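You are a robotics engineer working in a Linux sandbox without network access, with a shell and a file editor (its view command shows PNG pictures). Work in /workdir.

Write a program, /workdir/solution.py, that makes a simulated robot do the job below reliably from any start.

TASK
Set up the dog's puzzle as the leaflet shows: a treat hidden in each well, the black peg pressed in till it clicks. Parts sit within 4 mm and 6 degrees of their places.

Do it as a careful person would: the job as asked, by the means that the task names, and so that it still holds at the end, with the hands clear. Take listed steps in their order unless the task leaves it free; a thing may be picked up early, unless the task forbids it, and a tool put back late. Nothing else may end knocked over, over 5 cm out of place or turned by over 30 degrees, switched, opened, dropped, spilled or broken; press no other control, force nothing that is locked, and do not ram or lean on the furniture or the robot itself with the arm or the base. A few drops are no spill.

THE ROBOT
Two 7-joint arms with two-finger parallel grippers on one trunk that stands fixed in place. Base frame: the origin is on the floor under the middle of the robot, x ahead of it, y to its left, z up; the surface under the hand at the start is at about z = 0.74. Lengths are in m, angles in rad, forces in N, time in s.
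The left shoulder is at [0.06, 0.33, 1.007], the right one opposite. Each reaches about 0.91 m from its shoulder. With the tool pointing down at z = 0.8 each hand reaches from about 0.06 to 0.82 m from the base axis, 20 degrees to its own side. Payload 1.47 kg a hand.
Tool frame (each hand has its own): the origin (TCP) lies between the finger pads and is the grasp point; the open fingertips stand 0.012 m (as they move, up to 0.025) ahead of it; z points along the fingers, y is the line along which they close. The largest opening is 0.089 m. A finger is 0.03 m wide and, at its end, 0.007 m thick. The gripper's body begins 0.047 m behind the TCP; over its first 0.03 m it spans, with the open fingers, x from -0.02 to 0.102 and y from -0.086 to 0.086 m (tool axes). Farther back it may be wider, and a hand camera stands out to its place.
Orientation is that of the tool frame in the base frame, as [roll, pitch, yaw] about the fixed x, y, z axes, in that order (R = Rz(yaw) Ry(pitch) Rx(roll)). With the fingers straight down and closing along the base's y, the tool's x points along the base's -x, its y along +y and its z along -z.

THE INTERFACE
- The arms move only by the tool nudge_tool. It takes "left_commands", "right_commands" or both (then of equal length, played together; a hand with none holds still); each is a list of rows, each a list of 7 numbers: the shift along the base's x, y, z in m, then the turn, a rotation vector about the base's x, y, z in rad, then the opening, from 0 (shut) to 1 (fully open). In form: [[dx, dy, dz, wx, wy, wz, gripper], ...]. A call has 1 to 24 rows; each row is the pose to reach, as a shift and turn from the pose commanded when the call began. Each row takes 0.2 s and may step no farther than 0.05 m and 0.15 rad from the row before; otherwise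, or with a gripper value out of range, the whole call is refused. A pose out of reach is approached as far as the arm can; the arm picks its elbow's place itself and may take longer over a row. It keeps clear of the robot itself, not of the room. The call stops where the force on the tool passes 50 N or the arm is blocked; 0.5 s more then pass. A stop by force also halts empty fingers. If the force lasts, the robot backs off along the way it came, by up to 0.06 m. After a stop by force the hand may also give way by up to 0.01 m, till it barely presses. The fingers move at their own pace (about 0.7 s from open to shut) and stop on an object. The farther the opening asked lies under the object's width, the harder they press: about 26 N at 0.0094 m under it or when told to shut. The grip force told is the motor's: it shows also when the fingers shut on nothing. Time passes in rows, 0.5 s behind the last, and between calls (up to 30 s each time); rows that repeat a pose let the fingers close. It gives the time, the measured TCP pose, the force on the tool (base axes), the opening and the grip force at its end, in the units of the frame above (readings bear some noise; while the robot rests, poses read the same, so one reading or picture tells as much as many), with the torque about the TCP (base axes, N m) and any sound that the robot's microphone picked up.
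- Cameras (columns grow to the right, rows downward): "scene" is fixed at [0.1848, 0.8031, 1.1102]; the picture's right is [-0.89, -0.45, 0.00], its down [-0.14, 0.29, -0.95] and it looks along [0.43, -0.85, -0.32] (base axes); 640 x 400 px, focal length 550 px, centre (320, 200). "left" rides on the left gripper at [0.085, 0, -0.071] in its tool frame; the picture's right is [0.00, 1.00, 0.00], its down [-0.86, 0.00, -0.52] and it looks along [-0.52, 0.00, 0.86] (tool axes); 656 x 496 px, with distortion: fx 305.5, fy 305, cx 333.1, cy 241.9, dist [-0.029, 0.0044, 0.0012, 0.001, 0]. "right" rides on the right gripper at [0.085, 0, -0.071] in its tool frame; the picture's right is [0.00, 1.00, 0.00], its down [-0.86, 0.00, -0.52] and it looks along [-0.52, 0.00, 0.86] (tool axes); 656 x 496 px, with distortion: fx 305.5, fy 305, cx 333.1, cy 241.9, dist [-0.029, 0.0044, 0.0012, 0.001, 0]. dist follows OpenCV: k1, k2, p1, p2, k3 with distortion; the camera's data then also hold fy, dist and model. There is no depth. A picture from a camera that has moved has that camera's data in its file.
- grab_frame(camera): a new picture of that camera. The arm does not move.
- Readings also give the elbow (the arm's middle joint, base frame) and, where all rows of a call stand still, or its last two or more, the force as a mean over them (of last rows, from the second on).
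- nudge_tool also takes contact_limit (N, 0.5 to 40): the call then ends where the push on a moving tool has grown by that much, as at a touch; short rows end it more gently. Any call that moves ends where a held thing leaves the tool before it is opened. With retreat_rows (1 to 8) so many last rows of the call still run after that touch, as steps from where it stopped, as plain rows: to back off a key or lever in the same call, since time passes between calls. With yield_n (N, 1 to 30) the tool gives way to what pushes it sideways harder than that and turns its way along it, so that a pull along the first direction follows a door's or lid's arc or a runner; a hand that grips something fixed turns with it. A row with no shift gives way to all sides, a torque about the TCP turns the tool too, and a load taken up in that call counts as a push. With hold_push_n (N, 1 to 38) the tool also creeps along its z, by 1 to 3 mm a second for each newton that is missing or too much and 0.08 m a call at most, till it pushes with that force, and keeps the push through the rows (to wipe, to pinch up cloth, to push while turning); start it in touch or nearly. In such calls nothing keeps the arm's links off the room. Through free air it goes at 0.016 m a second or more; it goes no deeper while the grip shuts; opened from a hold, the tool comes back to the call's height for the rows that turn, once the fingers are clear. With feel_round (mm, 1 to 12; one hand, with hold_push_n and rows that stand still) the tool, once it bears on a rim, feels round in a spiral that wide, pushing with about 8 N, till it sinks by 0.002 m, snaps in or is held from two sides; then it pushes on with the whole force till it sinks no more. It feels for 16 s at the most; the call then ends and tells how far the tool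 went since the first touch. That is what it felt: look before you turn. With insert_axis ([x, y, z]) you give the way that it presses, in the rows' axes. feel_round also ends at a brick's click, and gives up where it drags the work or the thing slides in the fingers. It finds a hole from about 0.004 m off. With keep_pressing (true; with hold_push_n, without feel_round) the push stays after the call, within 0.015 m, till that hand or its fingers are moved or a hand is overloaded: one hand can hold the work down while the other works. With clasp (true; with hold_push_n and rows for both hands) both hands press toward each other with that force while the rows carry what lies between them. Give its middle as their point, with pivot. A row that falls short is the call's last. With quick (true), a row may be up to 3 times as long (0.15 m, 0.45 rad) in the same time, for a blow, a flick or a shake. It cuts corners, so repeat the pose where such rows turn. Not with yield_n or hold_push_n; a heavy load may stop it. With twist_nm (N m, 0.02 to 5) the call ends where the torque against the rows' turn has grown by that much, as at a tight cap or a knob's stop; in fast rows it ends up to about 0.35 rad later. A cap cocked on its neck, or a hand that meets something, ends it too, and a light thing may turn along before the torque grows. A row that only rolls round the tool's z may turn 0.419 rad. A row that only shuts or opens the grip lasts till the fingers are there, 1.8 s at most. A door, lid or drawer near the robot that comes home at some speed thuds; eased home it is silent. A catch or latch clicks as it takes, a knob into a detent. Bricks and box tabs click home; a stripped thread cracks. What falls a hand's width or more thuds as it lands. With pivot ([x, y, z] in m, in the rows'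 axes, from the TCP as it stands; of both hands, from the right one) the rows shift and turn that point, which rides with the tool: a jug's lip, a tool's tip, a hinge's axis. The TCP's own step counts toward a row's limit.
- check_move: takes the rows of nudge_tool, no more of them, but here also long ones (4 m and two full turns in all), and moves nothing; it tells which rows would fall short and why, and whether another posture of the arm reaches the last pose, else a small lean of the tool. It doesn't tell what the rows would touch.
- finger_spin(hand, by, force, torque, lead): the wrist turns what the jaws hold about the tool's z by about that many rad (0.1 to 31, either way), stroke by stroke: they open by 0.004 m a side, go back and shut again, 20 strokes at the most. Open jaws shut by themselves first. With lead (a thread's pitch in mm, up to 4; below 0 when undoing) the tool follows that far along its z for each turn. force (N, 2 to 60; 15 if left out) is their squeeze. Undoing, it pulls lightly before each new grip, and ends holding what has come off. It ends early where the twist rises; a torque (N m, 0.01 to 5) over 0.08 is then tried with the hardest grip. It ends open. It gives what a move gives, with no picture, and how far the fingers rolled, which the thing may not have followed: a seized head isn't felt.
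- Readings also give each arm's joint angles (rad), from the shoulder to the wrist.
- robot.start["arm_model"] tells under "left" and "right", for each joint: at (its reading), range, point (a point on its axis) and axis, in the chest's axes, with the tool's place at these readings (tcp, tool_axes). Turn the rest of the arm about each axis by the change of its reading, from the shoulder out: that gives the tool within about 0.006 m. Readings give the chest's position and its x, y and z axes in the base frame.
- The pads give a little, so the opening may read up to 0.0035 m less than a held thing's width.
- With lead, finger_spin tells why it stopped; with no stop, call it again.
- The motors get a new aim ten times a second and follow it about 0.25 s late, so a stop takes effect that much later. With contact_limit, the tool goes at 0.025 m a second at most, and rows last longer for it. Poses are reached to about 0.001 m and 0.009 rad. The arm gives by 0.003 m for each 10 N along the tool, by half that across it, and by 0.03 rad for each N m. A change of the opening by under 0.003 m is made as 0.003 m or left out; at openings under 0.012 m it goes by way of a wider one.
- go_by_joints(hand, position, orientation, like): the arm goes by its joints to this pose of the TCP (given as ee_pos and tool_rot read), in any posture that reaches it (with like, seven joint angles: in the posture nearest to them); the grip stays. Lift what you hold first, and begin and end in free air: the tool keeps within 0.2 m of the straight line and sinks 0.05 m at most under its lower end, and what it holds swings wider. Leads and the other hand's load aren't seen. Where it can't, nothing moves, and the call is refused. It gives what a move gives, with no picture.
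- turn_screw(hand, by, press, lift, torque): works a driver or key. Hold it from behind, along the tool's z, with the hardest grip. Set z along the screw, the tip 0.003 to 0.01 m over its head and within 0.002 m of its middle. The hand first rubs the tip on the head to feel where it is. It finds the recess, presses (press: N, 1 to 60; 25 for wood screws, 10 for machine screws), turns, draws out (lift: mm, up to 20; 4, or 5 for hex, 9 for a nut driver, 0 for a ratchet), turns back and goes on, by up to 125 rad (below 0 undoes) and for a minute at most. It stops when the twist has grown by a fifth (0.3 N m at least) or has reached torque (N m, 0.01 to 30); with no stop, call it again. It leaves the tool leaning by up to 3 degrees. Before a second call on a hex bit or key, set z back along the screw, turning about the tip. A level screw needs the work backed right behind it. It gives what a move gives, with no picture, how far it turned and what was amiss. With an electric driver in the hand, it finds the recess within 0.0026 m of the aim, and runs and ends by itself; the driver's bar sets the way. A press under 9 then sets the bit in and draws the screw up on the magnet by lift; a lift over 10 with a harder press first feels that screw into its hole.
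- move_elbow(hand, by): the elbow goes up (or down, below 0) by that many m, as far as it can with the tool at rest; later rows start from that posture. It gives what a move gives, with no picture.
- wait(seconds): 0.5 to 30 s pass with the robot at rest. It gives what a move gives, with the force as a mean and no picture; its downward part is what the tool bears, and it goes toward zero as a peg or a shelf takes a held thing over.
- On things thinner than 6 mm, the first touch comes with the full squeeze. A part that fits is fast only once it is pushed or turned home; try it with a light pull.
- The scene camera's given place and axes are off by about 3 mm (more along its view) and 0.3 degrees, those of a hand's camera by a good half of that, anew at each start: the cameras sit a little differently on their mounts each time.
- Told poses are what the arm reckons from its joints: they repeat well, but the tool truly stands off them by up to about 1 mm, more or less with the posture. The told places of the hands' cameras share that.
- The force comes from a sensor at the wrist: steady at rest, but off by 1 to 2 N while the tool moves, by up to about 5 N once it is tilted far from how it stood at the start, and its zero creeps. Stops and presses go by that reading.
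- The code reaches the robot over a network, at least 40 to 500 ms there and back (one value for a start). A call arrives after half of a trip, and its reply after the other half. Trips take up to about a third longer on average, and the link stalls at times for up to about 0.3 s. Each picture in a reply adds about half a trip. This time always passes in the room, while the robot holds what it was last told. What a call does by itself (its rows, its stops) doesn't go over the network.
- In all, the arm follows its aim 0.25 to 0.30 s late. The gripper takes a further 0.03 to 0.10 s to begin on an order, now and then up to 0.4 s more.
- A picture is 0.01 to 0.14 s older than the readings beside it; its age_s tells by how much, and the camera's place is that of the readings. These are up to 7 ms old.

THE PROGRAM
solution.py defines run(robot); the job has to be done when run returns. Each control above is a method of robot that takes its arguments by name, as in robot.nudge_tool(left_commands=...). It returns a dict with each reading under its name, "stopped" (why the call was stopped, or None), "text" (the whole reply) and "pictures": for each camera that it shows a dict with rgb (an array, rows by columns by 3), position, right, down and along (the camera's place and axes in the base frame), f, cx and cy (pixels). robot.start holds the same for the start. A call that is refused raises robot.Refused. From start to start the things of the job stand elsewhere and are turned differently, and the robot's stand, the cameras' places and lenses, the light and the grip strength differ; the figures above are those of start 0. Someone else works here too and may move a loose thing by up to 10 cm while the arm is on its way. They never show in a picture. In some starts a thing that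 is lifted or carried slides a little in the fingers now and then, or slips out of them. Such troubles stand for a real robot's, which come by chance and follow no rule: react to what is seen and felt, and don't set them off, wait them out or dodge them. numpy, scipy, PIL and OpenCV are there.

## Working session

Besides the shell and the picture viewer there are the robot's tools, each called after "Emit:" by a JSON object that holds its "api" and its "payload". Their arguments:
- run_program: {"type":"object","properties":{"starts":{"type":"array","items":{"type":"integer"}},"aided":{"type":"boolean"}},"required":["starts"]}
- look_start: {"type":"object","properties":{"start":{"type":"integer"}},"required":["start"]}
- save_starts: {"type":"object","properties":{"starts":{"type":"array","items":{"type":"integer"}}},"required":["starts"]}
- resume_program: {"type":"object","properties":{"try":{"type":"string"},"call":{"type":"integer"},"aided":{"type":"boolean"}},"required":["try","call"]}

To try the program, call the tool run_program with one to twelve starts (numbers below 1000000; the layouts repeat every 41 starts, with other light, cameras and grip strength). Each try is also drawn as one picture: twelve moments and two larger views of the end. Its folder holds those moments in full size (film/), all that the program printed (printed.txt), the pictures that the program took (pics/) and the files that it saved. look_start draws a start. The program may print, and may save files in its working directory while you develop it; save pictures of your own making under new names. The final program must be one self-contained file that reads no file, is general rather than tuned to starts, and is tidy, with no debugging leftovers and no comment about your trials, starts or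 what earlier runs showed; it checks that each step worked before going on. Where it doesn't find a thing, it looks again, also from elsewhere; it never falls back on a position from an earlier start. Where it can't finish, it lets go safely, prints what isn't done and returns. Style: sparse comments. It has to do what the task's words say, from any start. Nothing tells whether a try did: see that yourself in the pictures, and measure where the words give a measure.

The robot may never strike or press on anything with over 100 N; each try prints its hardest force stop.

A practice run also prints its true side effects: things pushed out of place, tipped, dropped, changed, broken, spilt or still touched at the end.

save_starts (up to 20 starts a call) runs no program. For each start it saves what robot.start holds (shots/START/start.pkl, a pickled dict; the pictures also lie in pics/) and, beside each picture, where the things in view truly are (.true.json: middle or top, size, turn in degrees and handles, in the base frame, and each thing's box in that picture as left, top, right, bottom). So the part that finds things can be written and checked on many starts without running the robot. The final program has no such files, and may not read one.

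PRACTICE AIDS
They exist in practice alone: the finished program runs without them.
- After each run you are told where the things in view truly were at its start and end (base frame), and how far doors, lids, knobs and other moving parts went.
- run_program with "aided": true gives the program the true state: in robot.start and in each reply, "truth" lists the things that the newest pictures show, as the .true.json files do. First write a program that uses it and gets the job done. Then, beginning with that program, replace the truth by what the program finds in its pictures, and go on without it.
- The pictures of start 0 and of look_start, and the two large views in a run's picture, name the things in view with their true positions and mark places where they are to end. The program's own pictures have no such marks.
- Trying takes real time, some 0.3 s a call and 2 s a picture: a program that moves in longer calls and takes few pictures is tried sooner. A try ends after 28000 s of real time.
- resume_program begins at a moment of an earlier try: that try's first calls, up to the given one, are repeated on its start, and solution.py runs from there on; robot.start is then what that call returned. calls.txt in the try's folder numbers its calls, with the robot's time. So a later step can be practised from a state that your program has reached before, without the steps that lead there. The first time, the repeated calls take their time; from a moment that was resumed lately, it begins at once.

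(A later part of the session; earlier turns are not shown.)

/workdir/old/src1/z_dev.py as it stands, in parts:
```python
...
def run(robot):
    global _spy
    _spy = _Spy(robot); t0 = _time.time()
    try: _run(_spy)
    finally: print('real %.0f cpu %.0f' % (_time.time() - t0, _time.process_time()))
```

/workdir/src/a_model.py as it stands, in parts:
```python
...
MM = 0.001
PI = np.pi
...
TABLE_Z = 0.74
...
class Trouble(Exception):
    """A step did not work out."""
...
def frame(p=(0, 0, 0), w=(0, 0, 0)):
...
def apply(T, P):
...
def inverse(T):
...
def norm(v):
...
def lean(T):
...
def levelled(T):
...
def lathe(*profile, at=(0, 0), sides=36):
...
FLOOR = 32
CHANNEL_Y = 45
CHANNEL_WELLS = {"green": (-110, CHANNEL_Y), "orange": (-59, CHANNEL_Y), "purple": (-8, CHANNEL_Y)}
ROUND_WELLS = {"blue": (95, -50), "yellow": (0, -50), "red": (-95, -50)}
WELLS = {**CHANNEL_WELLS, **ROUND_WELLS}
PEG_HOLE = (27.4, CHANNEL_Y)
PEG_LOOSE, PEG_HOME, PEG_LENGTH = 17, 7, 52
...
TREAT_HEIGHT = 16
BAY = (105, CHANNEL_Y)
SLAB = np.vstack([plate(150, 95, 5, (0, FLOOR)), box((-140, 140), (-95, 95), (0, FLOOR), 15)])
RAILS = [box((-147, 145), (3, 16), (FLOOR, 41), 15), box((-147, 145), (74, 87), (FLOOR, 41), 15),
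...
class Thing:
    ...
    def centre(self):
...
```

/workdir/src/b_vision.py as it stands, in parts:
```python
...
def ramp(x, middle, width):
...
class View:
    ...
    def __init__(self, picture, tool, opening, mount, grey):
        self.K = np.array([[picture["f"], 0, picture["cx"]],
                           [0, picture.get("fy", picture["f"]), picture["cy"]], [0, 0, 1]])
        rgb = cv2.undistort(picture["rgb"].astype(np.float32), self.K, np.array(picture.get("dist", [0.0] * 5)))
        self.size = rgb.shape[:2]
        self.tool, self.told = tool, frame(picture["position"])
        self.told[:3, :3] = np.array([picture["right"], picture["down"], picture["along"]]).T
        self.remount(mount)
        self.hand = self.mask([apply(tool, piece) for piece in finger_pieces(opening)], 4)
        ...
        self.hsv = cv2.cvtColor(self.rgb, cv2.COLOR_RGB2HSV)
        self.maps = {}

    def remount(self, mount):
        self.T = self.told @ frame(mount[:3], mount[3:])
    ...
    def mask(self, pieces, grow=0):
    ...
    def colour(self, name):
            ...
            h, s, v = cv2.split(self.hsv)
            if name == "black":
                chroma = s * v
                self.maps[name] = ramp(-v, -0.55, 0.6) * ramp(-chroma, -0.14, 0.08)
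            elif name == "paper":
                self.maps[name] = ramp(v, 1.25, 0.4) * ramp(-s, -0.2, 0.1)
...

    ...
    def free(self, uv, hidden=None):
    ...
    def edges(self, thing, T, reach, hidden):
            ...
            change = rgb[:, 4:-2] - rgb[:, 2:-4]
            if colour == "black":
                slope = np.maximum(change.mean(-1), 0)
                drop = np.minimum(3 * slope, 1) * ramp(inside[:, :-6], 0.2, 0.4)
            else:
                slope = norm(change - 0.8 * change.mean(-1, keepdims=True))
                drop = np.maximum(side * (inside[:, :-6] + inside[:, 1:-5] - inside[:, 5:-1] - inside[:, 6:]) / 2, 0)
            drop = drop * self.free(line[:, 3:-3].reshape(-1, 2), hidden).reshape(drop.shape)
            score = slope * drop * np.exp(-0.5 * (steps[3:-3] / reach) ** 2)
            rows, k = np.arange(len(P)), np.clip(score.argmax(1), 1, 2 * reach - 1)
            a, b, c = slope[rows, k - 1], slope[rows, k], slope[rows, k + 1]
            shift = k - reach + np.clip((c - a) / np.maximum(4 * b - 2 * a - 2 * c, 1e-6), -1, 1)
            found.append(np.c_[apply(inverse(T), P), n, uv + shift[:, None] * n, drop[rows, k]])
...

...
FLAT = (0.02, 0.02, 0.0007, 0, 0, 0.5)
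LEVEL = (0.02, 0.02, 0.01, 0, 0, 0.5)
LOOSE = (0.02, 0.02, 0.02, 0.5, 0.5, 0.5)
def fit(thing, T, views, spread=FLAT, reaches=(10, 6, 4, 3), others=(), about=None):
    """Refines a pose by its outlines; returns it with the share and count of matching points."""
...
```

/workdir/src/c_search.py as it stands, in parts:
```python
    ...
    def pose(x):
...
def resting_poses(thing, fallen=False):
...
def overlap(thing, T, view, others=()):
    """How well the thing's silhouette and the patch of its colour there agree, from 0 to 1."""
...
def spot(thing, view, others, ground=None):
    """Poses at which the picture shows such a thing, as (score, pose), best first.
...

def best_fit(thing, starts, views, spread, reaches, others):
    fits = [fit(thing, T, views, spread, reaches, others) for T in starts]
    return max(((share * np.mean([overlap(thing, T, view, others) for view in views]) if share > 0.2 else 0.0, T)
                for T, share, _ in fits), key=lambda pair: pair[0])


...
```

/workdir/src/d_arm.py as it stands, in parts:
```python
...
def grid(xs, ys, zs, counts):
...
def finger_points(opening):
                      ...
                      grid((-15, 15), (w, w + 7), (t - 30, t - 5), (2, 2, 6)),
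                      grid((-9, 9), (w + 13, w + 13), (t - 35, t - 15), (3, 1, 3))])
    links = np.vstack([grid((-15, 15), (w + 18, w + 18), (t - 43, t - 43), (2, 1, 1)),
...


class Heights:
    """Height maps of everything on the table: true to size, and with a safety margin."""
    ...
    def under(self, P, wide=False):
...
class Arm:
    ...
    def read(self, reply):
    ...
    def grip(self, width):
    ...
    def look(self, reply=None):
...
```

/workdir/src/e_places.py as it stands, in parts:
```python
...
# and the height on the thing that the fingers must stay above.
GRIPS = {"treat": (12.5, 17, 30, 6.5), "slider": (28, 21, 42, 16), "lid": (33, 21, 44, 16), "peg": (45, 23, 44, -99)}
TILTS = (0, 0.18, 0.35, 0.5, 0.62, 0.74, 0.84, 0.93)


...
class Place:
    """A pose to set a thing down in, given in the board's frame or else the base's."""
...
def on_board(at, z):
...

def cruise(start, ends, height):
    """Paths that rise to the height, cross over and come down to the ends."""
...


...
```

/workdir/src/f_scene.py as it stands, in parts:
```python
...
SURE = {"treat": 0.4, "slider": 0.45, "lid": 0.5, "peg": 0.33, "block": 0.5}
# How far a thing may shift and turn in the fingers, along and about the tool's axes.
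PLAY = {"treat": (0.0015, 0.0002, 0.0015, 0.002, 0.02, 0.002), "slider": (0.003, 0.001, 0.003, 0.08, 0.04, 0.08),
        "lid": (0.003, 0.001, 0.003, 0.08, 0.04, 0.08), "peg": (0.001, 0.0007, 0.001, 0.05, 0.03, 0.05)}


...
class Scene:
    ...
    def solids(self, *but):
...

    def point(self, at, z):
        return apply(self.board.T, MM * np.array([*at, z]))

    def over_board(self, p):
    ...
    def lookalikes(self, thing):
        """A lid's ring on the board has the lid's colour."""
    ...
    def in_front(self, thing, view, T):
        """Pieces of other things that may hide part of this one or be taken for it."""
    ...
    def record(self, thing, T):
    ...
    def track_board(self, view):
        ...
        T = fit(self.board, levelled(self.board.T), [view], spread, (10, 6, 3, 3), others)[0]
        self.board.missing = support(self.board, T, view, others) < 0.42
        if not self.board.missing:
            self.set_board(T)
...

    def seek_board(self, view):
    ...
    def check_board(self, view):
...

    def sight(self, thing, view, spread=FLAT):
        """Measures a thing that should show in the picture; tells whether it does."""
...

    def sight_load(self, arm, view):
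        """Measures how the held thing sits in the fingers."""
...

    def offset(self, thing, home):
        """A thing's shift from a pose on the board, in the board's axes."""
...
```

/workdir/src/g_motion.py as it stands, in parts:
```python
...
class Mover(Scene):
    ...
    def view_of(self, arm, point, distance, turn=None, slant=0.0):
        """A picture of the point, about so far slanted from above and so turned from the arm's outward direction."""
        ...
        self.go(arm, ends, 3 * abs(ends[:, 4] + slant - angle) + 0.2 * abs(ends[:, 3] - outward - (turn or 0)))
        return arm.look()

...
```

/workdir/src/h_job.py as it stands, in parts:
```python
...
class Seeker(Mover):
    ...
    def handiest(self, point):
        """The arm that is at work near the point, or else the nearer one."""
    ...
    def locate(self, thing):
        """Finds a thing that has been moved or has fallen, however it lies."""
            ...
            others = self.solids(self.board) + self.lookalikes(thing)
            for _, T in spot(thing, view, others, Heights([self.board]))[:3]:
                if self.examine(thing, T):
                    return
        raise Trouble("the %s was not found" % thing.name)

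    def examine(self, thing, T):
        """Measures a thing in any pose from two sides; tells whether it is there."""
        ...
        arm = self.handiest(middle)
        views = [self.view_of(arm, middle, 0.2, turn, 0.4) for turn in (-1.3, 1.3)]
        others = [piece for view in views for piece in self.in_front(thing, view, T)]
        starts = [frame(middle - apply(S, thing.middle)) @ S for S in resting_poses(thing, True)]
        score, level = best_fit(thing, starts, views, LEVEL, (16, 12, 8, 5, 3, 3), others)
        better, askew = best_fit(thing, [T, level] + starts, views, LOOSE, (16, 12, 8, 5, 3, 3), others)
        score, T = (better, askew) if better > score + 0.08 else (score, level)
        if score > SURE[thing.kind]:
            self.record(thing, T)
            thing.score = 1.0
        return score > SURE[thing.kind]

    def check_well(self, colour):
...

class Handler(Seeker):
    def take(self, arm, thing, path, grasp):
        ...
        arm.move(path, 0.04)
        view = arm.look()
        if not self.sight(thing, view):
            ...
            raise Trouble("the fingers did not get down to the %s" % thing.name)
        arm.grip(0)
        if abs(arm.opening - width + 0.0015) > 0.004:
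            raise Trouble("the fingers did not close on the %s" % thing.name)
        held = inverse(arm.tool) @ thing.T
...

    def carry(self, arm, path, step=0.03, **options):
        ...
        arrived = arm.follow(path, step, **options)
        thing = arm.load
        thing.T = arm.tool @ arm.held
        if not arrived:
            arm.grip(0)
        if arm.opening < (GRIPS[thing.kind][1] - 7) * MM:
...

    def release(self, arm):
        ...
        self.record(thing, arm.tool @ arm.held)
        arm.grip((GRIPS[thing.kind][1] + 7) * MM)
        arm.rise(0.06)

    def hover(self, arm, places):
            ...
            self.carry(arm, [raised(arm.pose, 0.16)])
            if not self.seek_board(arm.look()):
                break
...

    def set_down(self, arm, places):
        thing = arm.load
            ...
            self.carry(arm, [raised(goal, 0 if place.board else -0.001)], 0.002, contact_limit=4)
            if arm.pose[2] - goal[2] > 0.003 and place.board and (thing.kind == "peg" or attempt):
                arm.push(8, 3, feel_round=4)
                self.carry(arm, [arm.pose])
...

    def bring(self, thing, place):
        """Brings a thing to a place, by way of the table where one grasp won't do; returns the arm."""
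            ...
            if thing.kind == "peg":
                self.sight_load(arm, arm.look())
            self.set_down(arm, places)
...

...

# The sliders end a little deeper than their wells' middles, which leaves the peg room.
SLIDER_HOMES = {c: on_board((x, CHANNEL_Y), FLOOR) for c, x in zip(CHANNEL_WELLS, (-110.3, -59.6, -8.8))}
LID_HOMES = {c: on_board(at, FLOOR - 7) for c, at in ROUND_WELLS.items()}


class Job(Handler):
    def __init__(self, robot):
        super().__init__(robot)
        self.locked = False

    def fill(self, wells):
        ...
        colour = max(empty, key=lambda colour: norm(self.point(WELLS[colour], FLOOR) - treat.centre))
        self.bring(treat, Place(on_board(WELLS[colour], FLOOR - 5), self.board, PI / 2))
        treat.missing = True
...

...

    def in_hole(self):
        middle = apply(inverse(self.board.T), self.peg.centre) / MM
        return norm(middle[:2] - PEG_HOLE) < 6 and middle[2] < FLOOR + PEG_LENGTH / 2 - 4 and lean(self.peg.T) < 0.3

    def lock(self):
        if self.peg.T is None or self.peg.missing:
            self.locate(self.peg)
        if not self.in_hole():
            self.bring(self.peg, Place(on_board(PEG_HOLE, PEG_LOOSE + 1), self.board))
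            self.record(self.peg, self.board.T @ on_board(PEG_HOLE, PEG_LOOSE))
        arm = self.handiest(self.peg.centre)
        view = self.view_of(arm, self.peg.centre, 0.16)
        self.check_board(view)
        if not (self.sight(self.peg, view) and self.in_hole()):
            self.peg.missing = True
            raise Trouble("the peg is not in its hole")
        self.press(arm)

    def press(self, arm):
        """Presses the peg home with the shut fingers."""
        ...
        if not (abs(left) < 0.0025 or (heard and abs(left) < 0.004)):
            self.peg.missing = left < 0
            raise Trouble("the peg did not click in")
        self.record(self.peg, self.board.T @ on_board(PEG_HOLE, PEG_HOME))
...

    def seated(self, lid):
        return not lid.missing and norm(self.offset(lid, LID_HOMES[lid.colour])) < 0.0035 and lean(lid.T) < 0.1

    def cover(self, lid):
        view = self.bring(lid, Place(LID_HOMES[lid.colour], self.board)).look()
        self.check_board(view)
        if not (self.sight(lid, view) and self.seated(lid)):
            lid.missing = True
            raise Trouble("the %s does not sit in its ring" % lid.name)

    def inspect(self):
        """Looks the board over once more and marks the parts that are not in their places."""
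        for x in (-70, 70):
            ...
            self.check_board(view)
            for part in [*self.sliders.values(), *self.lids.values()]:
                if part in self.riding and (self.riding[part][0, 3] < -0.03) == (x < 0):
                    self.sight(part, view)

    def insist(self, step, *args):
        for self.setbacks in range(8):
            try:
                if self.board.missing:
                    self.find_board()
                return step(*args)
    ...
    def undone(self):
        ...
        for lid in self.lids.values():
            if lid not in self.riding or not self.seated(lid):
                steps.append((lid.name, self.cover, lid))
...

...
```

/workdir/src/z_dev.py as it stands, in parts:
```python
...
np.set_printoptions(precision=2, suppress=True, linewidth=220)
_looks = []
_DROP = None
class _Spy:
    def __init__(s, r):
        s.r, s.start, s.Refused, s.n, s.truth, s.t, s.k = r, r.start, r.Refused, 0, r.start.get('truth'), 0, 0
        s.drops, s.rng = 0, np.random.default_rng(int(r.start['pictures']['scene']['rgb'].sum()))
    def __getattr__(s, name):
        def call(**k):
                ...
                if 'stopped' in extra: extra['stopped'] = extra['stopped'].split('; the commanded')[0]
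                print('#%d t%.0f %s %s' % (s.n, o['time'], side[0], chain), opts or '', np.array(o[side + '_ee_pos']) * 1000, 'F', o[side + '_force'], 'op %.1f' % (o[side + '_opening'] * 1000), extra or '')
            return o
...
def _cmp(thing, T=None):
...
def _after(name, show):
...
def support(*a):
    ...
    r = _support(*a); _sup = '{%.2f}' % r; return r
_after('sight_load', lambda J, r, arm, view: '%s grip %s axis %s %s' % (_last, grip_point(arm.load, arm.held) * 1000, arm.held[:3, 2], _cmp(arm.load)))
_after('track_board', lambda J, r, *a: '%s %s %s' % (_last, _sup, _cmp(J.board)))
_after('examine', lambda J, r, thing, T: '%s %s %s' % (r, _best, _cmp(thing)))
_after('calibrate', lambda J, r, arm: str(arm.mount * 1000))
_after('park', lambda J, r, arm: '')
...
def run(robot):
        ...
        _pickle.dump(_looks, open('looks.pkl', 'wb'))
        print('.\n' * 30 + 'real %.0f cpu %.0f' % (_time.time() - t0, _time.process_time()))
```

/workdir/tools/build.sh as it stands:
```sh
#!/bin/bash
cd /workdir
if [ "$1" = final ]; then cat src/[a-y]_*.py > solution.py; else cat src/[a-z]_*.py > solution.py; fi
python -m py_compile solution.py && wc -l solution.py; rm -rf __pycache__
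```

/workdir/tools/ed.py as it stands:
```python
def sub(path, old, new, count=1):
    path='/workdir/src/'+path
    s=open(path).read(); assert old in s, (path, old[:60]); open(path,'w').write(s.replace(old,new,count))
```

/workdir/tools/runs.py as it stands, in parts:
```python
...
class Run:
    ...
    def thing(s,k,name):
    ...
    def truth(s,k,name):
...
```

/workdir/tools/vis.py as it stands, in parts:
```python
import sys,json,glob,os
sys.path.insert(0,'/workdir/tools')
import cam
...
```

View /workdir/view/a.png

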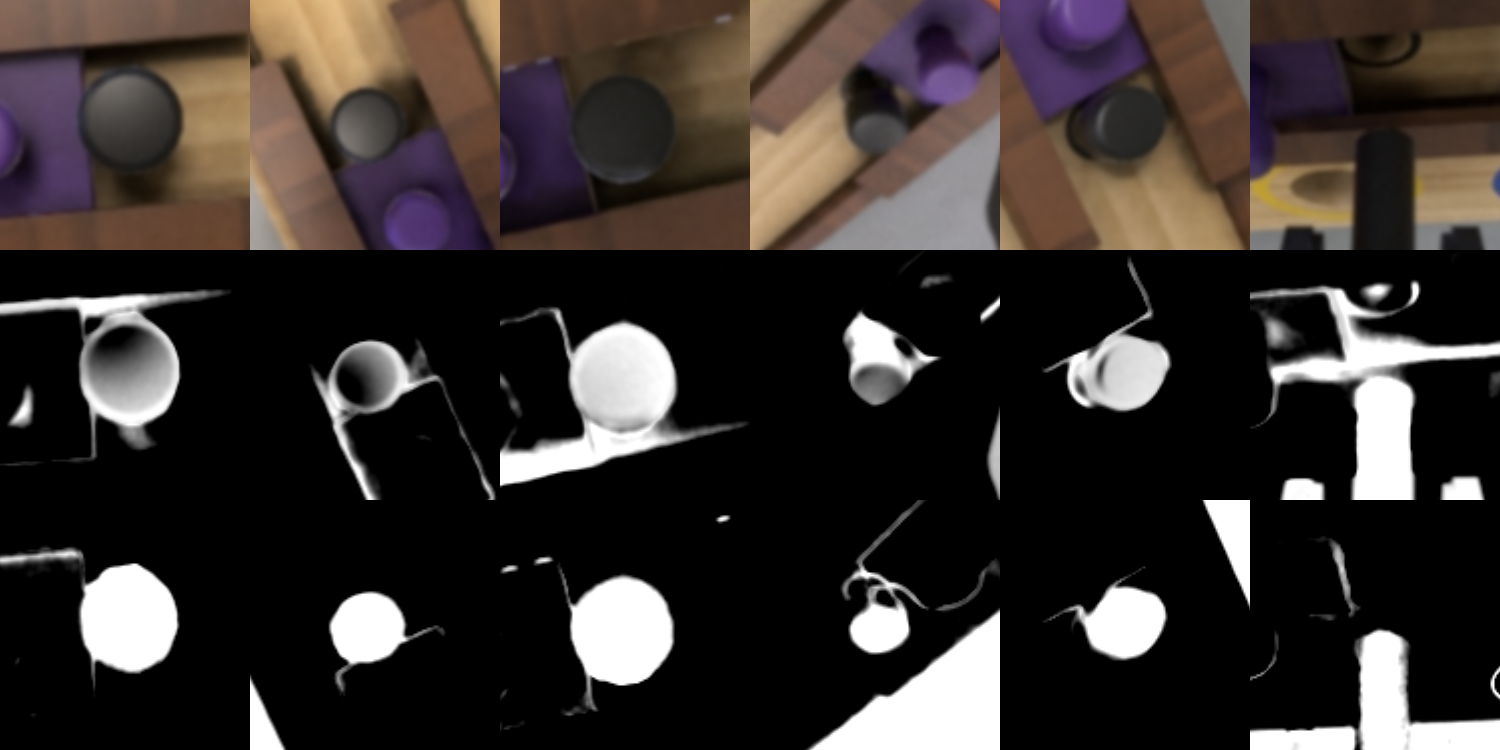

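```bash
cd /workdir/tools; cat > /tmp/e.py <<'E'
import sys; sys.path.insert(0,'/workdir/tools')
from ed import sub
# --- vision
sub('b_vision.py','''        self.maps = {}

    def remount''','''        self.wood, self.maps = np.zeros(self.size, bool), {}

    def remount''')
sub('b_vision.py','''            if name == "black":
                chroma = s * v
                self.maps[name] = ramp(-v, -0.55, 0.6) * ramp(-chroma, -0.14, 0.08)
''','''            if name == "black":         # against the board, only its lack of colour tells it from shadow
                self.maps[name] = np.where(self.wood, ramp(-s * v / (v + 0.1), -0.18, 0.12),
                                           ramp(-v, -0.55, 0.6) * ramp(-s * v, -0.14, 0.08))
''')
sub('b_vision.py','''            if colour == "black":
                slope = np.maximum(change.mean(-1), 0)
                drop = np.minimum(3 * slope, 1) * ramp(inside[:, :-6], 0.2, 0.4)
            else:
                slope = norm(change - 0.8 * change.mean(-1, keepdims=True))
                drop = np.maximum(side * (inside[:, :-6] + inside[:, 1:-5] - inside[:, 5:-1] - inside[:, 6:]) / 2, 0)
''','''            slope = norm(change - 0.8 * change.mean(-1, keepdims=True))
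            drop = np.maximum(side * (inside[:, :-6] + inside[:, 1:-5] - inside[:, 5:-1] - inside[:, 6:]) / 2, 0)
            if colour == "black":
                bare = self.free(uv, self.wood)
                slope[bare] = np.maximum(change[bare].mean(-1), 0)
                drop[bare] = np.minimum(3 * slope[bare], 1) * ramp(inside[bare, :-6], 0.2, 0.4)
''')
sub('c_search.py','''def best_fit(thing, starts, views, spread, reaches, others):
    fits = [fit(thing, T, views, spread, reaches, others) for T in starts]
    return max(((share * np.mean([overlap(thing, T, view, others) for view in views]) if share > 0.2 else 0.0, T)
                for T, share, _ in fits), key=lambda pair: pair[0])
''','''def best_fit(thing, starts, views, spread, reaches, others, ground=TABLE_Z):
    """The best of the fits that don't sink into the ground, as (score, pose)."""
    best = (0.0, starts[0])
    for start in starts:
        T, share, _ = fit(thing, start, views, spread, reaches, others)
        if share > max(best[0], 0.2) and apply(T, thing.points)[:, 2].min() > ground - 0.005:
            score = share * np.mean([overlap(thing, T, view, others) for view in views])
            best = max(best, (score, T), key=lambda pair: pair[0])
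    return best
''')
# --- fingers
sub('d_arm.py','''grid((-9, 9), (w + 13, w + 13), (t - 35, t - 15), (3, 1, 3))''','''grid((-10, 10), (w + 14, w + 14), (t - 35, t - 7), (3, 1, 4))''')
sub('e_places.py','''GRIPS = {"treat": (12.5, 17, 30, 6.5), "slider": (28, 21, 42, 16), "lid": (33, 21, 44, 16), "peg": (45, 23, 44, -99)}
''','''GRIPS = {"treat": (12.5, 17, 30, 6.5), "slider": (28, 21, 42, 16), "lid": (33, 21, 44, 16), "peg": (45, 23, 44, -99)}
GENTLE = 0.0125     # the opening to ask for on a treat, which is brittle
''')
sub('a_model.py','''BAY = (105, CHANNEL_Y)
''','''BAY = (105, CHANNEL_Y)
''')
sub('f_scene.py','''PLAY = {"treat": (0.0015, 0.0002, 0.0015, 0.002, 0.02, 0.002), "slider": (0.003, 0.001, 0.003, 0.08, 0.04, 0.08),
        "lid": (0.003, 0.001, 0.003, 0.08, 0.04, 0.08), "peg": (0.001, 0.0007, 0.001, 0.05, 0.03, 0.05)}
''','''PLAY = {"slider": (0.003, 0.001, 0.003, 0.08, 0.04, 0.08), "lid": (0.003, 0.001, 0.003, 0.08, 0.04, 0.08),
        "peg": (0.001, 0.0007, 0.001, 0.05, 0.03, 0.05)}
''')
sub('f_scene.py','''        thing = arm.load
        about =''','''        thing = arm.load
        if thing.kind not in PLAY:
            return
        about =''')
sub('f_scene.py','''    def sight(self, thing''','''    def lid_shows(self, view, lid):
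        """Whether the lid's colour fills its place and nothing but its ring around that."""
        solid, at = lid.solid(self.board.T @ LID_HOMES[lid.colour]), ROUND_WELLS[lid.colour]
        shown = ~(view.hand | view.mask(self.solids(lid, self.board, self.leaflet), 3))
        inside = view.mask(solid) & shown
        ring, around = (apply(self.board.T, lathe((r, FLOOR), at=at)) for r in (34, 50))
        beside = view.mask([around]) & ~view.mask(solid + [ring], 4) & shown
        colour = view.colour(lid.colour)
        return colour[inside].sum() - 3 * colour[beside].sum() > 0.75 * inside.sum() > 100

    def sight(self, thing''')
sub('f_scene.py','''    def point(self, at, z):''','''    def look(self, arm):
        view = arm.look()
        if self.board.T is not None:
            view.wood = view.mask(self.board.solid())
        return view

    def point(self, at, z):''')
sub('e_places.py','''def cruise(''','''# The sliders end a little deeper than their wells' middles, which leaves the peg room.
SLIDER_HOMES = {c: on_board((x, CHANNEL_Y), FLOOR) for c, x in zip(CHANNEL_WELLS, (-110.3, -59.6, -8.8))}
LID_HOMES = {c: on_board(at, FLOOR - 7) for c, at in ROUND_WELLS.items()}
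# A treat is let go where the fingers stay clear of the board and of the channel's lips.
TREAT_DROPS = {c: on_board(at, FLOOR + (3 if c in CHANNEL_WELLS else -3)) for c, at in WELLS.items()}


def cruise(''')
sub('h_job.py','''# The sliders end a little deeper than their wells' middles, which leaves the peg room.
SLIDER_HOMES = {c: on_board((x, CHANNEL_Y), FLOOR) for c, x in zip(CHANNEL_WELLS, (-110.3, -59.6, -8.8))}
LID_HOMES = {c: on_board(at, FLOOR - 7) for c, at in ROUND_WELLS.items()}


''','')
sub('g_motion.py','return arm.look()','return self.look(arm)')
sub('h_job.py','view = arm.look()','view = self.look(arm)',9)
sub('h_job.py','self.seek_board(arm.look())','self.seek_board(self.look(arm))')
sub('h_job.py','self.sight_load(arm, arm.look())','self.sight_load(arm, self.look(arm))')
# --- examine
sub('h_job.py','''        views = [self.view_of(arm, middle, 0.2, turn, 0.4) for turn in (-1.3, 1.3)]
        others = [piece for view in views for piece in self.in_front(thing, view, T)]
        starts = [frame(middle - apply(S, thing.middle)) @ S for S in resting_poses(thing, True)]
        score, level = best_fit(thing, starts, views, LEVEL, (16, 12, 8, 5, 3, 3), others)
        better, askew = best_fit(thing, [T, level] + starts, views, LOOSE, (16, 12, 8, 5, 3, 3), others)
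        score, T = (better, askew) if better > score + 0.08 else (score, level)
        if score > SURE[thing.kind]:
            self.record(thing, T)
            thing.score = 1.0
        return score > SURE[thing.kind]
''','''        views = [self.view_of(arm, middle, 0.2, turn, 0.65) for turn in (-1.3, 1.3)]
        return self.measure(thing, T, views)
''')
sub('f_scene.py','''    def sight_load(''','''    def measure(self, thing, T, views):
        """Measures a thing that lies near a pose, however it is turned; tells whether it is there."""
        middle = apply(T, thing.middle)
        others = [piece for view in views for piece in self.in_front(thing, view, T)]
        spot_at = frame((*middle[:2], Heights([self.board]).under(middle)))
        starts, ground = [spot_at @ S for S in resting_poses(thing, True)], TABLE_Z
        if self.over_board(middle):
            sunk = {"peg": [on_board(PEG_HOLE, PEG_LOOSE)], "lid": LID_HOMES.values()}.get(thing.kind, [])
            starts += [S for S in (self.board.T @ S for S in sunk) if norm(S[:2, 3] - middle[:2]) < 0.02]
            ground = min(apply(S, thing.points)[:, 2].min() for S in starts) - 0.014 * (thing.kind == "peg")
            ground = min(ground, TABLE_Z + FLOOR * MM)
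        reaches = (16, 12, 8, 5, 3, 3)
        score, level = best_fit(thing, starts, views, LEVEL, reaches, others, ground)
        better, askew = best_fit(thing, [T, level] + starts, views, LOOSE, reaches, others, ground)
        score, T = (better, askew) if better > score + 0.08 else (score, level)
        if score > SURE[thing.kind]:
            self.record(thing, T)
            thing.score = 1.0
        return score > SURE[thing.kind]

    def sight_load(''')
# --- gripping
sub('h_job.py','''        arm.grip(0)
        if abs(arm.opening - width + 0.0015) > 0.004:
''','''        arm.grip(GENTLE if thing.kind == "treat" else 0)
        if not holds(arm, thing) or arm.opening > width + (0.008 if thing.kind == "treat" else 0.0025):
''')
sub('h_job.py','''            arm.grip(0)
        if arm.opening < (GRIPS[thing.kind][1] - 7) * MM:
''','''            arm.grip(arm.width)
        if not holds(arm, thing):
''')
sub('h_job.py','''class Handler(Seeker):''','''def holds(arm, thing):
    return arm.opening > max(arm.width + 0.0018, (GRIPS[thing.kind][1] - 7) * MM)


class Handler(Seeker):''')
sub('h_job.py','''        arm.grip((GRIPS[thing.kind][1] + 7) * MM)
''','''        arm.grip(arm.opening + 0.007)
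''')
sub('h_job.py','''            if arm.pose[2] - goal[2] > 0.003 and place.board and (thing.kind == "peg" or attempt):
''','''            tight = thing.kind in ("peg", "lid") or (thing.kind == "slider" and attempt)
            if place.board and tight and arm.pose[2] - goal[2] > 0.003:
''')
sub('h_job.py','Place(on_board(WELLS[colour], FLOOR - 5), self.board, PI / 2)','Place(TREAT_DROPS[colour], self.board, PI / 2)')
# --- lids
sub('h_job.py','''        self.locked = False
''','''        self.locked, self.covered = False, set()
''')
sub('h_job.py','''    def seated(self, lid):
        return not lid.missing and norm(self.offset(lid, LID_HOMES[lid.colour])) < 0.0035 and lean(lid.T) < 0.1

    def cover(self, lid):
        view = self.bring(lid, Place(LID_HOMES[lid.colour], self.board)).look()
        self.check_board(view)
        if not (self.sight(lid, view) and self.seated(lid)):
            lid.missing = True
            raise Trouble("the %s does not sit in its ring" % lid.name)
''','''    def cover(self, lid):
        view = self.look(self.bring(lid, Place(LID_HOMES[lid.colour], self.board)))
        self.check_board(view)
        self.record(lid, self.board.T @ LID_HOMES[lid.colour])
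        if not self.lid_shows(view, lid):
            lid.missing = True
            raise Trouble("the %s does not sit in its ring" % lid.name)
        self.covered.add(lid)
''')
sub('h_job.py','''            for part in [*self.sliders.values(), *self.lids.values()]:
                if part in self.riding and (self.riding[part][0, 3] < -0.03) == (x < 0):
                    self.sight(part, view)
''','''            for part in [*self.sliders.values(), *self.lids.values()]:
                if (self.riding[part][0, 3] < -0.03) != (x < 0):
                    continue
                if part.kind == "slider":
                    self.sight(part, view)
                elif not self.lid_shows(view, part):
                    part.missing = True
                    self.covered.remove(part)
''')
sub('h_job.py','''            if lid not in self.riding or not self.seated(lid):''','''            if lid not in self.covered:''')
E
python /tmp/e.py; cat > /tmp/t.py <<'E'
import sys; sys.path.insert(0,'/workdir/tools')
from runs import *
def scene(R,k):
    S=Scene(); d=R[k]['things']
    for t in [S.board,S.leaflet,S.block,*S.parts]: t.T=dict(d).get(t.name)
    for t in S.parts:
        if t.T is not None: S.record(t,t.T)
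    return S
def vw(R,k,S):
    v=R.view(k); v.wood=v.mask(S.board.solid()); return v
def err(R,k,t):
    u=R.truth(k,t.name)
    return (t.centre-u[0]['centre'])*1000 if u else None, round(np.degrees(lean(t.T)),1), u and u[0]['tilt']
import vis
for r in ['011_start%d'%i for i in range(4)]:
    R=Run(r); print(r)
    for k in range(1,len(R.L)+1):
        l=R[k]; ch=l['chain']
        if ch.startswith('cover') or 'inspect' in ch:
            S=scene(R,k); v=vw(R,k,S); S.track_board(v); out=[]
            for lid in S.lids.values():
                solid, at = lid.solid(S.board.T @ LID_HOMES[lid.colour]), ROUND_WELLS[lid.colour]
                shown = ~(v.hand | v.mask(S.solids(lid, S.board, S.leaflet), 3)); inside = v.mask(solid) & shown
                ring, around = (apply(S.board.T, lathe((r_, FLOOR), at=at)) for r_ in (34, 50))
                beside = v.mask([around]) & ~v.mask(solid + [ring], 4) & shown; c=v.colour(lid.colour)
                out.append('%s %d %s %.2f %.3f %d'%(lid.colour,lid in S.riding,S.lid_shows(v,lid),c[inside].mean() if inside.any() else 0,c[beside].sum()/max(inside.sum(),1),inside.sum()))
            print(k,ch,out)
        if ch=='view_of<lock' or ch.startswith('lock'):
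            S=scene(R,k); v=vw(R,k,S); S.track_board(v)
            print(k,'peg',best_fit(S.peg,[S.peg.T],[v],FLAT,(12,8,5,3,3),S.in_front(S.peg,v,S.peg.T))[0],S.sight(S.peg,v),err(R,k,S.peg))
        if l['load']=='peg' and 'hover' in ch:
            S=scene(R,k)
            for w in (0,1):
                v=vw(R,k,S) if w else R.view(k)
                class A: load=S.peg; held=l['held']; tool=l['tool']
                S.sight_load(A,v); tip=A.tool@A.held
                print(k,'held',w,err(R,k,S.peg),tip[:3,3]*1000,fit(S.peg,tip,[v],PLAY['peg'],(2,))[1])
E
python /tmp/t.py 2>&1 | cut -c1-220
```

```text
011_start0
45 held 0 (array([ 1.12,  1.  , -3.62]), np.float64(71.2), 82) [ 570.45 -275.39  779.  ] 0.5490196078431373
45 held 1 (array([ 0.73,  1.64, -0.15]), np.float64(82.7), 82) [ 569.46 -273.58  787.52] 0.6904761904761905
48 held 0 (array([0.72, 0.18, 0.19]), np.float64(0.8), 1) [495.76 -45.2  799.2 ] 0.9423076923076923
48 held 1 (array([1.18, 0.11, 0.14]), np.float64(1.2), 1) [496.4  -45.39 799.14] 0.9426751592356688
49 peg 0.5429006543635593 True (array([ 0.94,  0.41, -7.48]), np.float64(0.0), 2)
62 cover<insist ['blue 1 True 0.96 0.000 5971', 'yellow 0 False 0.08 0.000 12764', 'red 0 False 0.00 0.000 0']
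65 cover<insist ['blue 1 True 0.87 0.000 661', 'yellow 1 True 1.00 0.000 5936', 'red 0 False 0.09 0.000 12927']
77 cover<insist ['blue 1 True 0.96 0.000 9749', 'yellow 1 True 0.98 0.000 5257', 'red 0 False 0.05 0.000 2915']
81 cover<insist ['blue 1 False 0.00 0.000 0', 'yellow 1 True 0.93 0.000 1792', 'red 1 True 0.98 0.000 4253']
82 view_of<inspect ['blue 1 True 0.89 0.000 1990', 'yellow 1 True 1.00 0.000 4970', 'red 1 True 0.97 0.000 5946']
83 view_of<inspect ['blue 1 True 0.98 0.000 5400', 'yellow 1 True 0.99 0.000 6778', 'red 1 False 0.00 0.000 0']
011_start1
40 held 0 (array([-0.04, -0.9 , -1.25]), np.float64(2.4), 2) [445.96  48.49 798.77] 0.8867924528301887
40 held 1 (array([-0.01, -1.21, -1.31]), np.float64(2.0), 2) [445.85  48.   798.7 ] 0.9177215189873418
41 peg 0.8424910763821575 True (array([0.09, 0.24, 0.53]), np.float64(0.1), 2)
011_start2
43 held 0 (array([-0.28, -0.98, -0.92]), np.float64(1.2), 1) [603.59 -84.51 799.08] 0.9358974358974359
43 held 1 (array([-0.21, -0.93, -0.95]), np.float64(0.8), 1) [603.7  -84.29 799.05] 0.8141025641025641
44 peg 0.8291550906993378 True (array([ 1.15, -0.98,  0.93]), np.float64(0.1), 1)
56 cover<insist ['blue 1 True 0.98 0.000 5886', 'yellow 0 False 0.11 0.000 3466', 'red 0 False 0.07 0.000 3298']
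59 cover<insist ['blue 1 True 0.99 0.000 11998', 'yellow 1 True 1.00 0.000 5900', 'red 0 False 0.04 0.000 398']
72 cover<insist ['blue 1 True 0.92 0.000 3568', 'yellow 1 True 0.96 0.000 5528', 'red 0 False 0.06 0.000 9471']
76 cover<insist ['blue 1 False 0.00 0.000 0', 'yellow 1 True 0.99 0.000 9497', 'red 1 True 0.97 0.000 6049']
77 view_of<inspect ['blue 1 False 0.00 0.000 0', 'yellow 1 True 0.97 0.000 6980', 'red 1 True 0.96 0.000 5550']
78 view_of<inspect ['blue 1 True 0.95 0.000 5314', 'yellow 1 True 0.78 0.000 6694', 'red 1 False 0.00 0.000 0']
011_start3
34 held 0 (array([0.01, 0.71, 0.6 ]), np.float64(83.5), 82) [ 509.72 -273.46  788.64] 0.8540145985401459
34 held 1 (array([0.  , 0.71, 0.6 ]), np.float64(83.5), 82) [ 509.72 -273.46  788.64] 0.8540145985401459
37 held 0 (array([-0.33,  0.25, -1.31]), np.float64(0.9), 1) [ 580.83 -103.38  798.69] 0.9084967320261438
37 held 1 (array([ 0.04, -0.  , -1.44]), np.float64(1.0), 1) [ 581.39 -103.75  798.56] 0.743421052631579
38 peg 0.8748298089199689 True (array([-0.18,  0.84, -0.61]), np.float64(0.0), 1)
59 peg 0.8213088615979061 True (array([ 0.13,  0.86, -0.88]), np.float64(0.0), 1)
91 cover<insist ['blue 1 True 0.96 0.000 5422', 'yellow 0 False 0.06 0.000 7386', 'red 0 False 0.02 0.000 3493']
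94 cover<insist ['blue 1 True 0.90 0.000 1141', 'yellow 1 True 1.00 0.000 4268', 'red 0 False 0.06 0.000 5772']
106 cover<insist ['blue 1 True 0.91 0.000 737', 'yellow 1 True 0.96 0.000 5102', 'red 0 False 0.10 0.000 9584']
113 cover<insist ['blue 1 True 0.92 0.000 633', 'yellow 1 True 0.99 0.000 5085', 'red 0 False 0.11 0.000 9884']
116 cover<insist ['blue 1 True 0.94 0.000 4367', 'yellow 1 True 0.98 0.000 5744', 'red 1 True 0.97 0.000 5382']
117 view_of<inspect ['blue 1 True 0.94 0.000 3653', 'yellow 1 True 0.99 0.000 4607', 'red 1 True 0.97 0.000 4860']
118 view_of<inspect ['blue 1 True 0.97 0.000 4773', 'yellow 1 True 0.95 0.000 4353', 'red 1 True 0.95 0.000 5701']
```

```bash
cd /workdir/tools; python - <<'E'
from ed import sub
sub('f_scene.py','> 0.75 * inside.sum() > 100','> 0.6 * inside.sum() > 100')
E
cat >> runs.py <<'E'
def scene(R,k):
    S=Scene(); d=R[k]['things']
    for t in [S.board,S.leaflet,S.block,*S.parts]: t.T=dict(d).get(t.name)
    for t in S.parts:
        if t.T is not None: S.record(t,t.T)
    return S
def vw(R,k,S):
    v=R.view(k); v.wood=v.mask(S.board.solid()); return v
def err(R,k,t):
    u=R.truth(k,t.name)
    if t.T is None or not u: return None
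    u=min(u,key=lambda u:norm(t.centre-u['centre']))
    return '%s lean %.1f true %s'%((t.centre-u['centre'])*1000, np.degrees(lean(t.T)), u['tilt'])
E
cat > /tmp/t.py <<'E'
import sys; sys.path.insert(0,'/workdir/tools')
from runs import *
for r in ['011_start%d'%i for i in range(4)]:
    R=Run(r); print(r); k=1
    while k<len(R.L):
        if 'examine' in R[k]['chain']:
            S=scene(R,k); names=[t for t in S.parts if t.T is None]
            if names:
                t=names[0]; v=vw(R,k-1,S)
                c=spot(t,v,S.solids(S.board)+S.lookalikes(t),Heights([S.board]))
                if c:
                    ok=S.measure(t,c[0][1],[vw(R,k,S),vw(R,k+1,S)])
                    print(k,t.name,'%.2f'%c[0][0],ok,err(R,k,t))
                else: print(k,t.name,'no spot')
            k+=1
        elif 'locate' in R[k]['chain']:
            S=scene(R,k); t=[t for t in S.parts if t.T is None][0]; v=vw(R,k,S)
            if t.kind=='peg' and k<58 or t.kind=='lid':
                c=spot(t,v,S.solids(S.board)+S.lookalikes(t),Heights([S.board])); t.T=c[0][1] if c else None
                print('   locate',k,t.name,['%.2f'%s for s,_ in c],err(R,k,t))
        k+=1
E
time python /tmp/t.py 2>&1 | cut -c1-220
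```

```text
011_start0
23 green slider 0.97 True [0.09 0.15 0.3 ] lean 0.0 true 0
26 green slider 0.97 True [0.24 0.13 0.44] lean 0.0 true 0
29 green slider 0.97 True [0.12 0.14 0.09] lean 0.0 true 0
   locate 66 yellow lid [] None
   locate 67 yellow lid [] None
   locate 68 yellow lid [] None
   locate 69 yellow lid [] None
   locate 70 yellow lid [] None
   locate 71 yellow lid ['0.31'] [ -6.73 -16.2    6.16] lean 177.6 true 0
72 yellow lid 0.31 True [ 0.68 -0.01  6.06] lean 0.0 true 0
011_start1
   locate 42 peg ['0.70'] [-0.33  0.13  9.06] lean 1.0 true 2
   locate 43 peg ['0.47'] [ 1.    2.53 13.41] lean 12.4 true 2
   locate 44 peg [] None
   locate 45 peg [] None
   locate 46 peg [] None
   locate 47 peg [] None
   locate 48 peg [] None
   locate 49 peg [] None
   locate 50 peg [] None
   locate 51 peg [] None
   locate 52 peg [] None
   locate 53 peg [] None
   locate 54 peg [] None
   locate 55 peg [] None
   locate 56 peg [] None
   locate 57 peg [] None
011_start2
31 orange slider 0.93 True [ 1.19 -0.6  -0.29] lean 0.0 true 0
   locate 60 yellow lid ['0.40'] [-0.71  5.69  6.5 ] lean 140.6 true 0
61 yellow lid 0.40 True [ 1.06 -0.15  3.26] lean 0.0 true 0
   locate 63 yellow lid ['0.39'] [-6.92  0.4   7.86] lean 136.8 true 0
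64 yellow lid 0.39 True [1.29 0.01 3.24] lean 0.0 true 0
   locate 66 yellow lid ['0.40'] [-6.7   1.47  8.01] lean 137.3 true 0
67 yellow lid 0.40 True [ 1.23 -0.6   3.81] lean 0.0 true 0
011_start3
   locate 39 peg ['0.77'] [0.96 0.62 6.24] lean 1.8 true 1
40 peg 0.77 True [ 1.53 -6.52  6.53] lean 28.6 true 1
   locate 42 peg ['0.66'] [ 0.28  0.88 10.12] lean 2.6 true 1
   locate 43 peg [] None
   locate 44 peg [] None
   locate 45 peg [] None
   locate 46 peg [] None
   locate 47 peg ['0.71'] [-0.97  2.79  9.49] lean 1.4 true 1
48 peg 0.71 True [-8.67  6.24  4.72] lean 28.6 true 1
   locate 50 peg [] None
   locate 51 peg [] None
   locate 52 peg [] None
   locate 53 peg [] None
   locate 54 peg [] None
   locate 55 peg [] None
   locate 56 peg ['0.68'] [-2.48  2.96  9.39] lean 4.5 true 1
57 peg 0.68 True [-9.62  3.89  3.84] lean 28.6 true 1
   locate 70 blue lid ['0.96'] [-0.97  1.74 -0.3 ] lean 0.0 true 0
71 blue lid 0.96 True [-1.7   0.9   0.57] lean 7.0 true 0
   locate 73 blue lid ['0.98'] [0.07 1.25 0.09] lean 0.0 true 0
74 blue lid 0.98 True [-1.57  1.23  0.02] lean 6.4 true 0
   locate 76 blue lid ['0.98'] [-0.14  1.12 -0.02] lean 0.0 true 0
77 blue lid 0.98 True [-1.48  0.78  0.13] lean 6.0 true 0
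   locate 79 blue lid ['0.97'] [-0.26  0.94 -0.12] lean 0.0 true 0
80 blue lid 0.97 True [-0.28  0.82  0.13] lean 0.0 true 0
   locate 82 blue lid ['0.98'] [-0.17  1.04 -0.16] lean 0.0 true 0
83 blue lid 0.98 True [-1.73  0.8   0.24] lean 6.7 true 0
   locate 85 blue lid ['0.97'] [-0.41  0.72 -0.25] lean 0.0 true 0
86 blue lid 0.97 True [-1.61  1.    0.72] lean 5.8 true 0
   locate 95 yellow lid ['0.33'] [2.32 1.48 7.06] lean 0.2 true 0
96 yellow lid 0.33 True [0.88 1.01 6.96] lean 0.0 true 0
   locate 98 yellow lid [] None
   locate 99 yellow lid [] None
   locate 100 yellow lid ['0.40'] [-2.71 15.91  6.31] lean 174.7 true 0
101 yellow lid 0.40 True [0.44 0.88 6.77] lean 0.0 true 0
   locate 107 yellow lid ['0.44'] [4.83 6.75 7.31] lean 140.1 true 0
108 yellow lid 0.44 True [-0.35  1.06  5.3 ] lean 0.0 true 0
real	0m35.431s
user	0m35.315s
sys	0m0.890s
```

```bash
cd /workdir/tools; cat > /tmp/e.py <<'E'
import sys; sys.path.insert(0,'/workdir/tools')
from ed import sub
sub('f_scene.py','''        spot_at = frame((*middle[:2], Heights([self.board]).under(middle)))
        starts, ground = [spot_at @ S for S in resting_poses(thing, True)], TABLE_Z
        if self.over_board(middle):
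            sunk = {"peg": [on_board(PEG_HOLE, PEG_LOOSE)], "lid": LID_HOMES.values()}.get(thing.kind, [])
            starts += [S for S in (self.board.T @ S for S in sunk) if norm(S[:2, 3] - middle[:2]) < 0.02]
            ground = min(apply(S, thing.points)[:, 2].min() for S in starts) - 0.014 * (thing.kind == "peg")
            ground = min(ground, TABLE_Z + FLOOR * MM)
        reaches = (16, 12, 8, 5, 3, 3)
        score, level = best_fit(thing, starts, views, LEVEL, reaches, others, ground)
        better, askew = best_fit(thing, [T, level] + starts, views, LOOSE, reaches, others, ground)
        score, T = (better, askew) if better > score + 0.08 else (score, level)
''','''        below = frame((*middle[:2], Heights([self.board]).under(middle)))
        starts, reaches = [below @ S for S in resting_poses(thing, True)], (16, 12, 8, 5, 3, 3)
        ground = TABLE_Z + (FLOOR - 7) * MM * self.over_board(middle)
        score, level = best_fit(thing, starts, views, LEVEL, reaches, others, ground)
        better, askew = best_fit(thing, [T, level] + starts, views, LOOSE, reaches, others, ground)
        on_bare_table = apply(askew, thing.points)[:, 2].min() < TABLE_Z + 0.002 and score > 0.6
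        score, T = (better, askew) if better > score + (0.25 if on_bare_table else 0.08) else (score, level)
''')
sub('h_job.py','''            for _, T in spot(thing, view, others, Heights([self.board]))[:3]:
                if self.examine(thing, T):
                    return
''','''            poses = [T for _, T in spot(thing, view, others, Heights([self.board]))[:3]]
            if thing.kind == "lid" and self.lid_shows(view, thing):
                poses.insert(0, self.board.T @ LID_HOMES[thing.colour])
            if any(self.examine(thing, T) for T in poses):
                return
''')
sub('h_job.py','''    def in_hole(self):
        middle = apply(inverse(self.board.T), self.peg.centre) / MM
        return norm(middle[:2] - PEG_HOLE) < 6 and middle[2] < FLOOR + PEG_LENGTH / 2 - 4 and lean(self.peg.T) < 0.3

    def lock(self):
        if self.peg.T is None or self.peg.missing:
            self.locate(self.peg)
        if not self.in_hole():
            self.bring(self.peg, Place(on_board(PEG_HOLE, PEG_LOOSE + 1), self.board))
            self.record(self.peg, self.board.T @ on_board(PEG_HOLE, PEG_LOOSE))
        arm = self.handiest(self.peg.centre)
        view = self.view_of(arm, self.peg.centre, 0.16)
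        self.check_board(view)
        if not (self.sight(self.peg, view) and self.in_hole()):
            self.peg.missing = True
            raise Trouble("the peg is not in its hole")
        self.press(arm)
''','''    def peg_in_hole(self):
        """Looks straight down for the peg's round head over the hole."""
        point = self.point(PEG_HOLE, PEG_LOOSE + PEG_LENGTH)
        view = self.view_of(self.handiest(point), point, 0.15)
        self.check_board(view)
        loose = self.board.T @ on_board(PEG_HOLE, PEG_LOOSE)
        score, T = best_fit(self.peg, [loose], [view], LEVEL, (10, 6, 4, 3), self.in_front(self.peg, view, loose))
        if score < 0.55 or norm(T[:2, 3] - loose[:2, 3]) > 0.004:
            return False
        self.record(self.peg, loose)
        return True

    def lock(self):
        near = self.peg.T is not None and norm(self.peg.centre[:2] - self.point(PEG_HOLE, 0)[:2]) < 0.04
        if not (near and self.peg_in_hole()):
            self.peg.missing |= near
            self.bring(self.peg, Place(on_board(PEG_HOLE, PEG_LOOSE + 1), self.board))
            if not self.peg_in_hole():
                raise Trouble("the peg is not in its hole")
        self.press(self.handiest(self.peg.centre))
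''')
sub('h_job.py','''            self.peg.missing = True
            raise Trouble("the peg stands beside its hole")''','''            self.peg.T = None
            raise Trouble("the peg stands beside its hole")''')
sub('h_job.py','''            self.peg.missing = left < 0
''','')
E
python /tmp/e.py; cat > /tmp/t.py <<'E'
import sys; sys.path.insert(0,'/workdir/tools')
from runs import *
from multiprocessing import Pool
def job(a):
    r,k=a; R=Run(r); S=scene(R,k); v=vw(R,k,S); rng=np.random.default_rng(k)
    u=R.truth(k,'board')
    if not u or norm(S.board.centre-u[0]['centre'])>0.003: return None
    if R[k]['load']: 
        t=[t for t in S.parts if t.name==R[k]['load']]
        if t: t[0].T=R[k]['tool']@R[k]['held']
    others=S.solids(S.board,S.leaflet); spread=(0.004, 0.004, 0.0007, 0.001, 0.001, 0.02)
    T0,sh0,_=fit(S.board,levelled(S.board.T),[v],spread,(10,6,3,3),others); s0=support(S.board,T0,v,others); bad=[]
    for i in range(24):
        d=rng.uniform(4,40) if i%2 else rng.uniform(4,100); a=rng.uniform(0,2*PI) if i%3 else rng.integers(4)*PI/2
        P=levelled(T0)@frame((d*MM*np.cos(a),d*MM*np.sin(a),0),UP*(rng.normal()*0.1 if i%4==0 else 0))
        T,sh,_=fit(S.board,P,[v],spread,(10,6,3,3),others)
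        at=MM*np.array([27,45,32])
        e=norm(apply(T,at)-apply(T0,at))
        if e>0.0025: bad.append((round(support(S.board,T,v,others),2),round(sh,2),round(e*1000),round(norm(apply(T,at)-apply(P,at))*1000,1)))
    return r,k,R[k]['chain'],R[k]['load'],round(s0,2),round(sh0,2),sorted(bad)[-2:]
jobs=[]
for r in ['011_start%d'%i for i in range(4)]:
    R=Run(r); jobs+=[(r,k) for k in range(1,len(R.L)+1) if R[k]['chain'].startswith(('hover','set_down','cover'))]
for o in Pool(4).map(job,jobs):
    if o and (o[4]<0.7 or o[6] and o[6][-1][0]>0.25): print(str(o).replace('np.float64',''))
E
nproc; time python /tmp/t.py 2>&1 | cut -c1-220
```

```text
2
('011_start0', 45, 'hover<set_down', 'peg', (0.7), (0.91), [((0.15), (0.2), 21, (6.1)), ((0.48), (0.46), 7, (8.6))])
('011_start0', 48, 'hover<set_down', 'peg', (0.68), (0.6), [((0.27), (0.14), 69, (4.1)), ((0.33), (0.65), 4, (22.0))])
('011_start0', 51, 'hover<set_down', 'treat', (0.79), (0.84), [((0.09), (0.26), 20, (6.9)), ((0.32), (0.4), 62, (7.2))])
('011_start1', 40, 'hover<set_down', 'peg', (0.45), (0.67), [((0.09), (0.3), 62, (15.3)), ((0.22), (0.1), 66, (7.9))])
('011_start2', 14, 'hover<set_down', 'treat', (0.88), (0.93), [((0.12), (0.17), 63, (7.6)), ((0.29), (0.28), 71, (3.8))])
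('011_start2', 18, 'set_down<bring', 'treat', (0.98), (0.94), [((0.17), (0.2), 65, (2.5)), ((0.38), (0.59), 3, (16.3))])
('011_start3', 34, 'hover<set_down', 'peg', (0.0), (1.0), [((0.0), (1.0), 28, (2.0)), ((0.0), (1.0), 36, (0.1))])
('011_start3', 37, 'hover<set_down', 'peg', (0.44), (0.34), [((0.19), (0.14), 12, (1.6)), ((0.22), (0.2), 8, (2.8))])
real	0m57.388s
user	1m50.715s
sys	0m1.035s
```

```bash
cd /workdir/tools; cat > /tmp/e.py <<'E'
import sys,re; sys.path.insert(0,'/workdir/tools')
from ed import sub
sub('f_scene.py','''        self.board.missing = support(self.board, T, view, others) < 0.42
''','''        moved = norm(T[:2, 3] - self.board.T[:2, 3]) > 0.002
        self.board.missing = support(self.board, T, view, others) < (0.42 if moved else 0.25)
''')
p='/workdir/src/z_dev.py'; s=open(p).read()
s=s.replace("print(","_p(")
s=s.replace("_looks = []","""_looks = []
_log = open('log.txt', 'w')
import builtins as _b
def _p(*a): _b.print(*a, file=_log, flush=True)
def print(*a): _p(*a); _b.print('#%d' % _spy.n, *a)""")
s=s.replace("""'op %.1f' % (o[side + '_opening'] * 1000)""","""'op %.1f/%.0f' % (o[side + '_opening'] * 1000, o[side + '_grip_force'])""")
s=s.replace("""_p('.\\n' * 30 + 'real""","""print('real""")
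s=s.replace("_after('calibrate'","_after('lid_shows', lambda J, r, v, lid: '%s %s' % (r, _cmp(lid)))\n_after('peg_in_hole', lambda J, r: '%s %s %s' % (r, _best, _cmp(J.peg)))\n_after('calibrate'")
s=s.replace("lambda J, r, arm, view: '%s grip","lambda J, r, arm, view: '%s grip")
open(p,'w').write(s)
E
python /tmp/e.py; ./build.sh; grep -n "real" ../src/z_dev.py
```

```text
1750 solution.py
105:        print('real %.0f cpu %.0f' % (_time.time() - t0, _time.process_time()))
```

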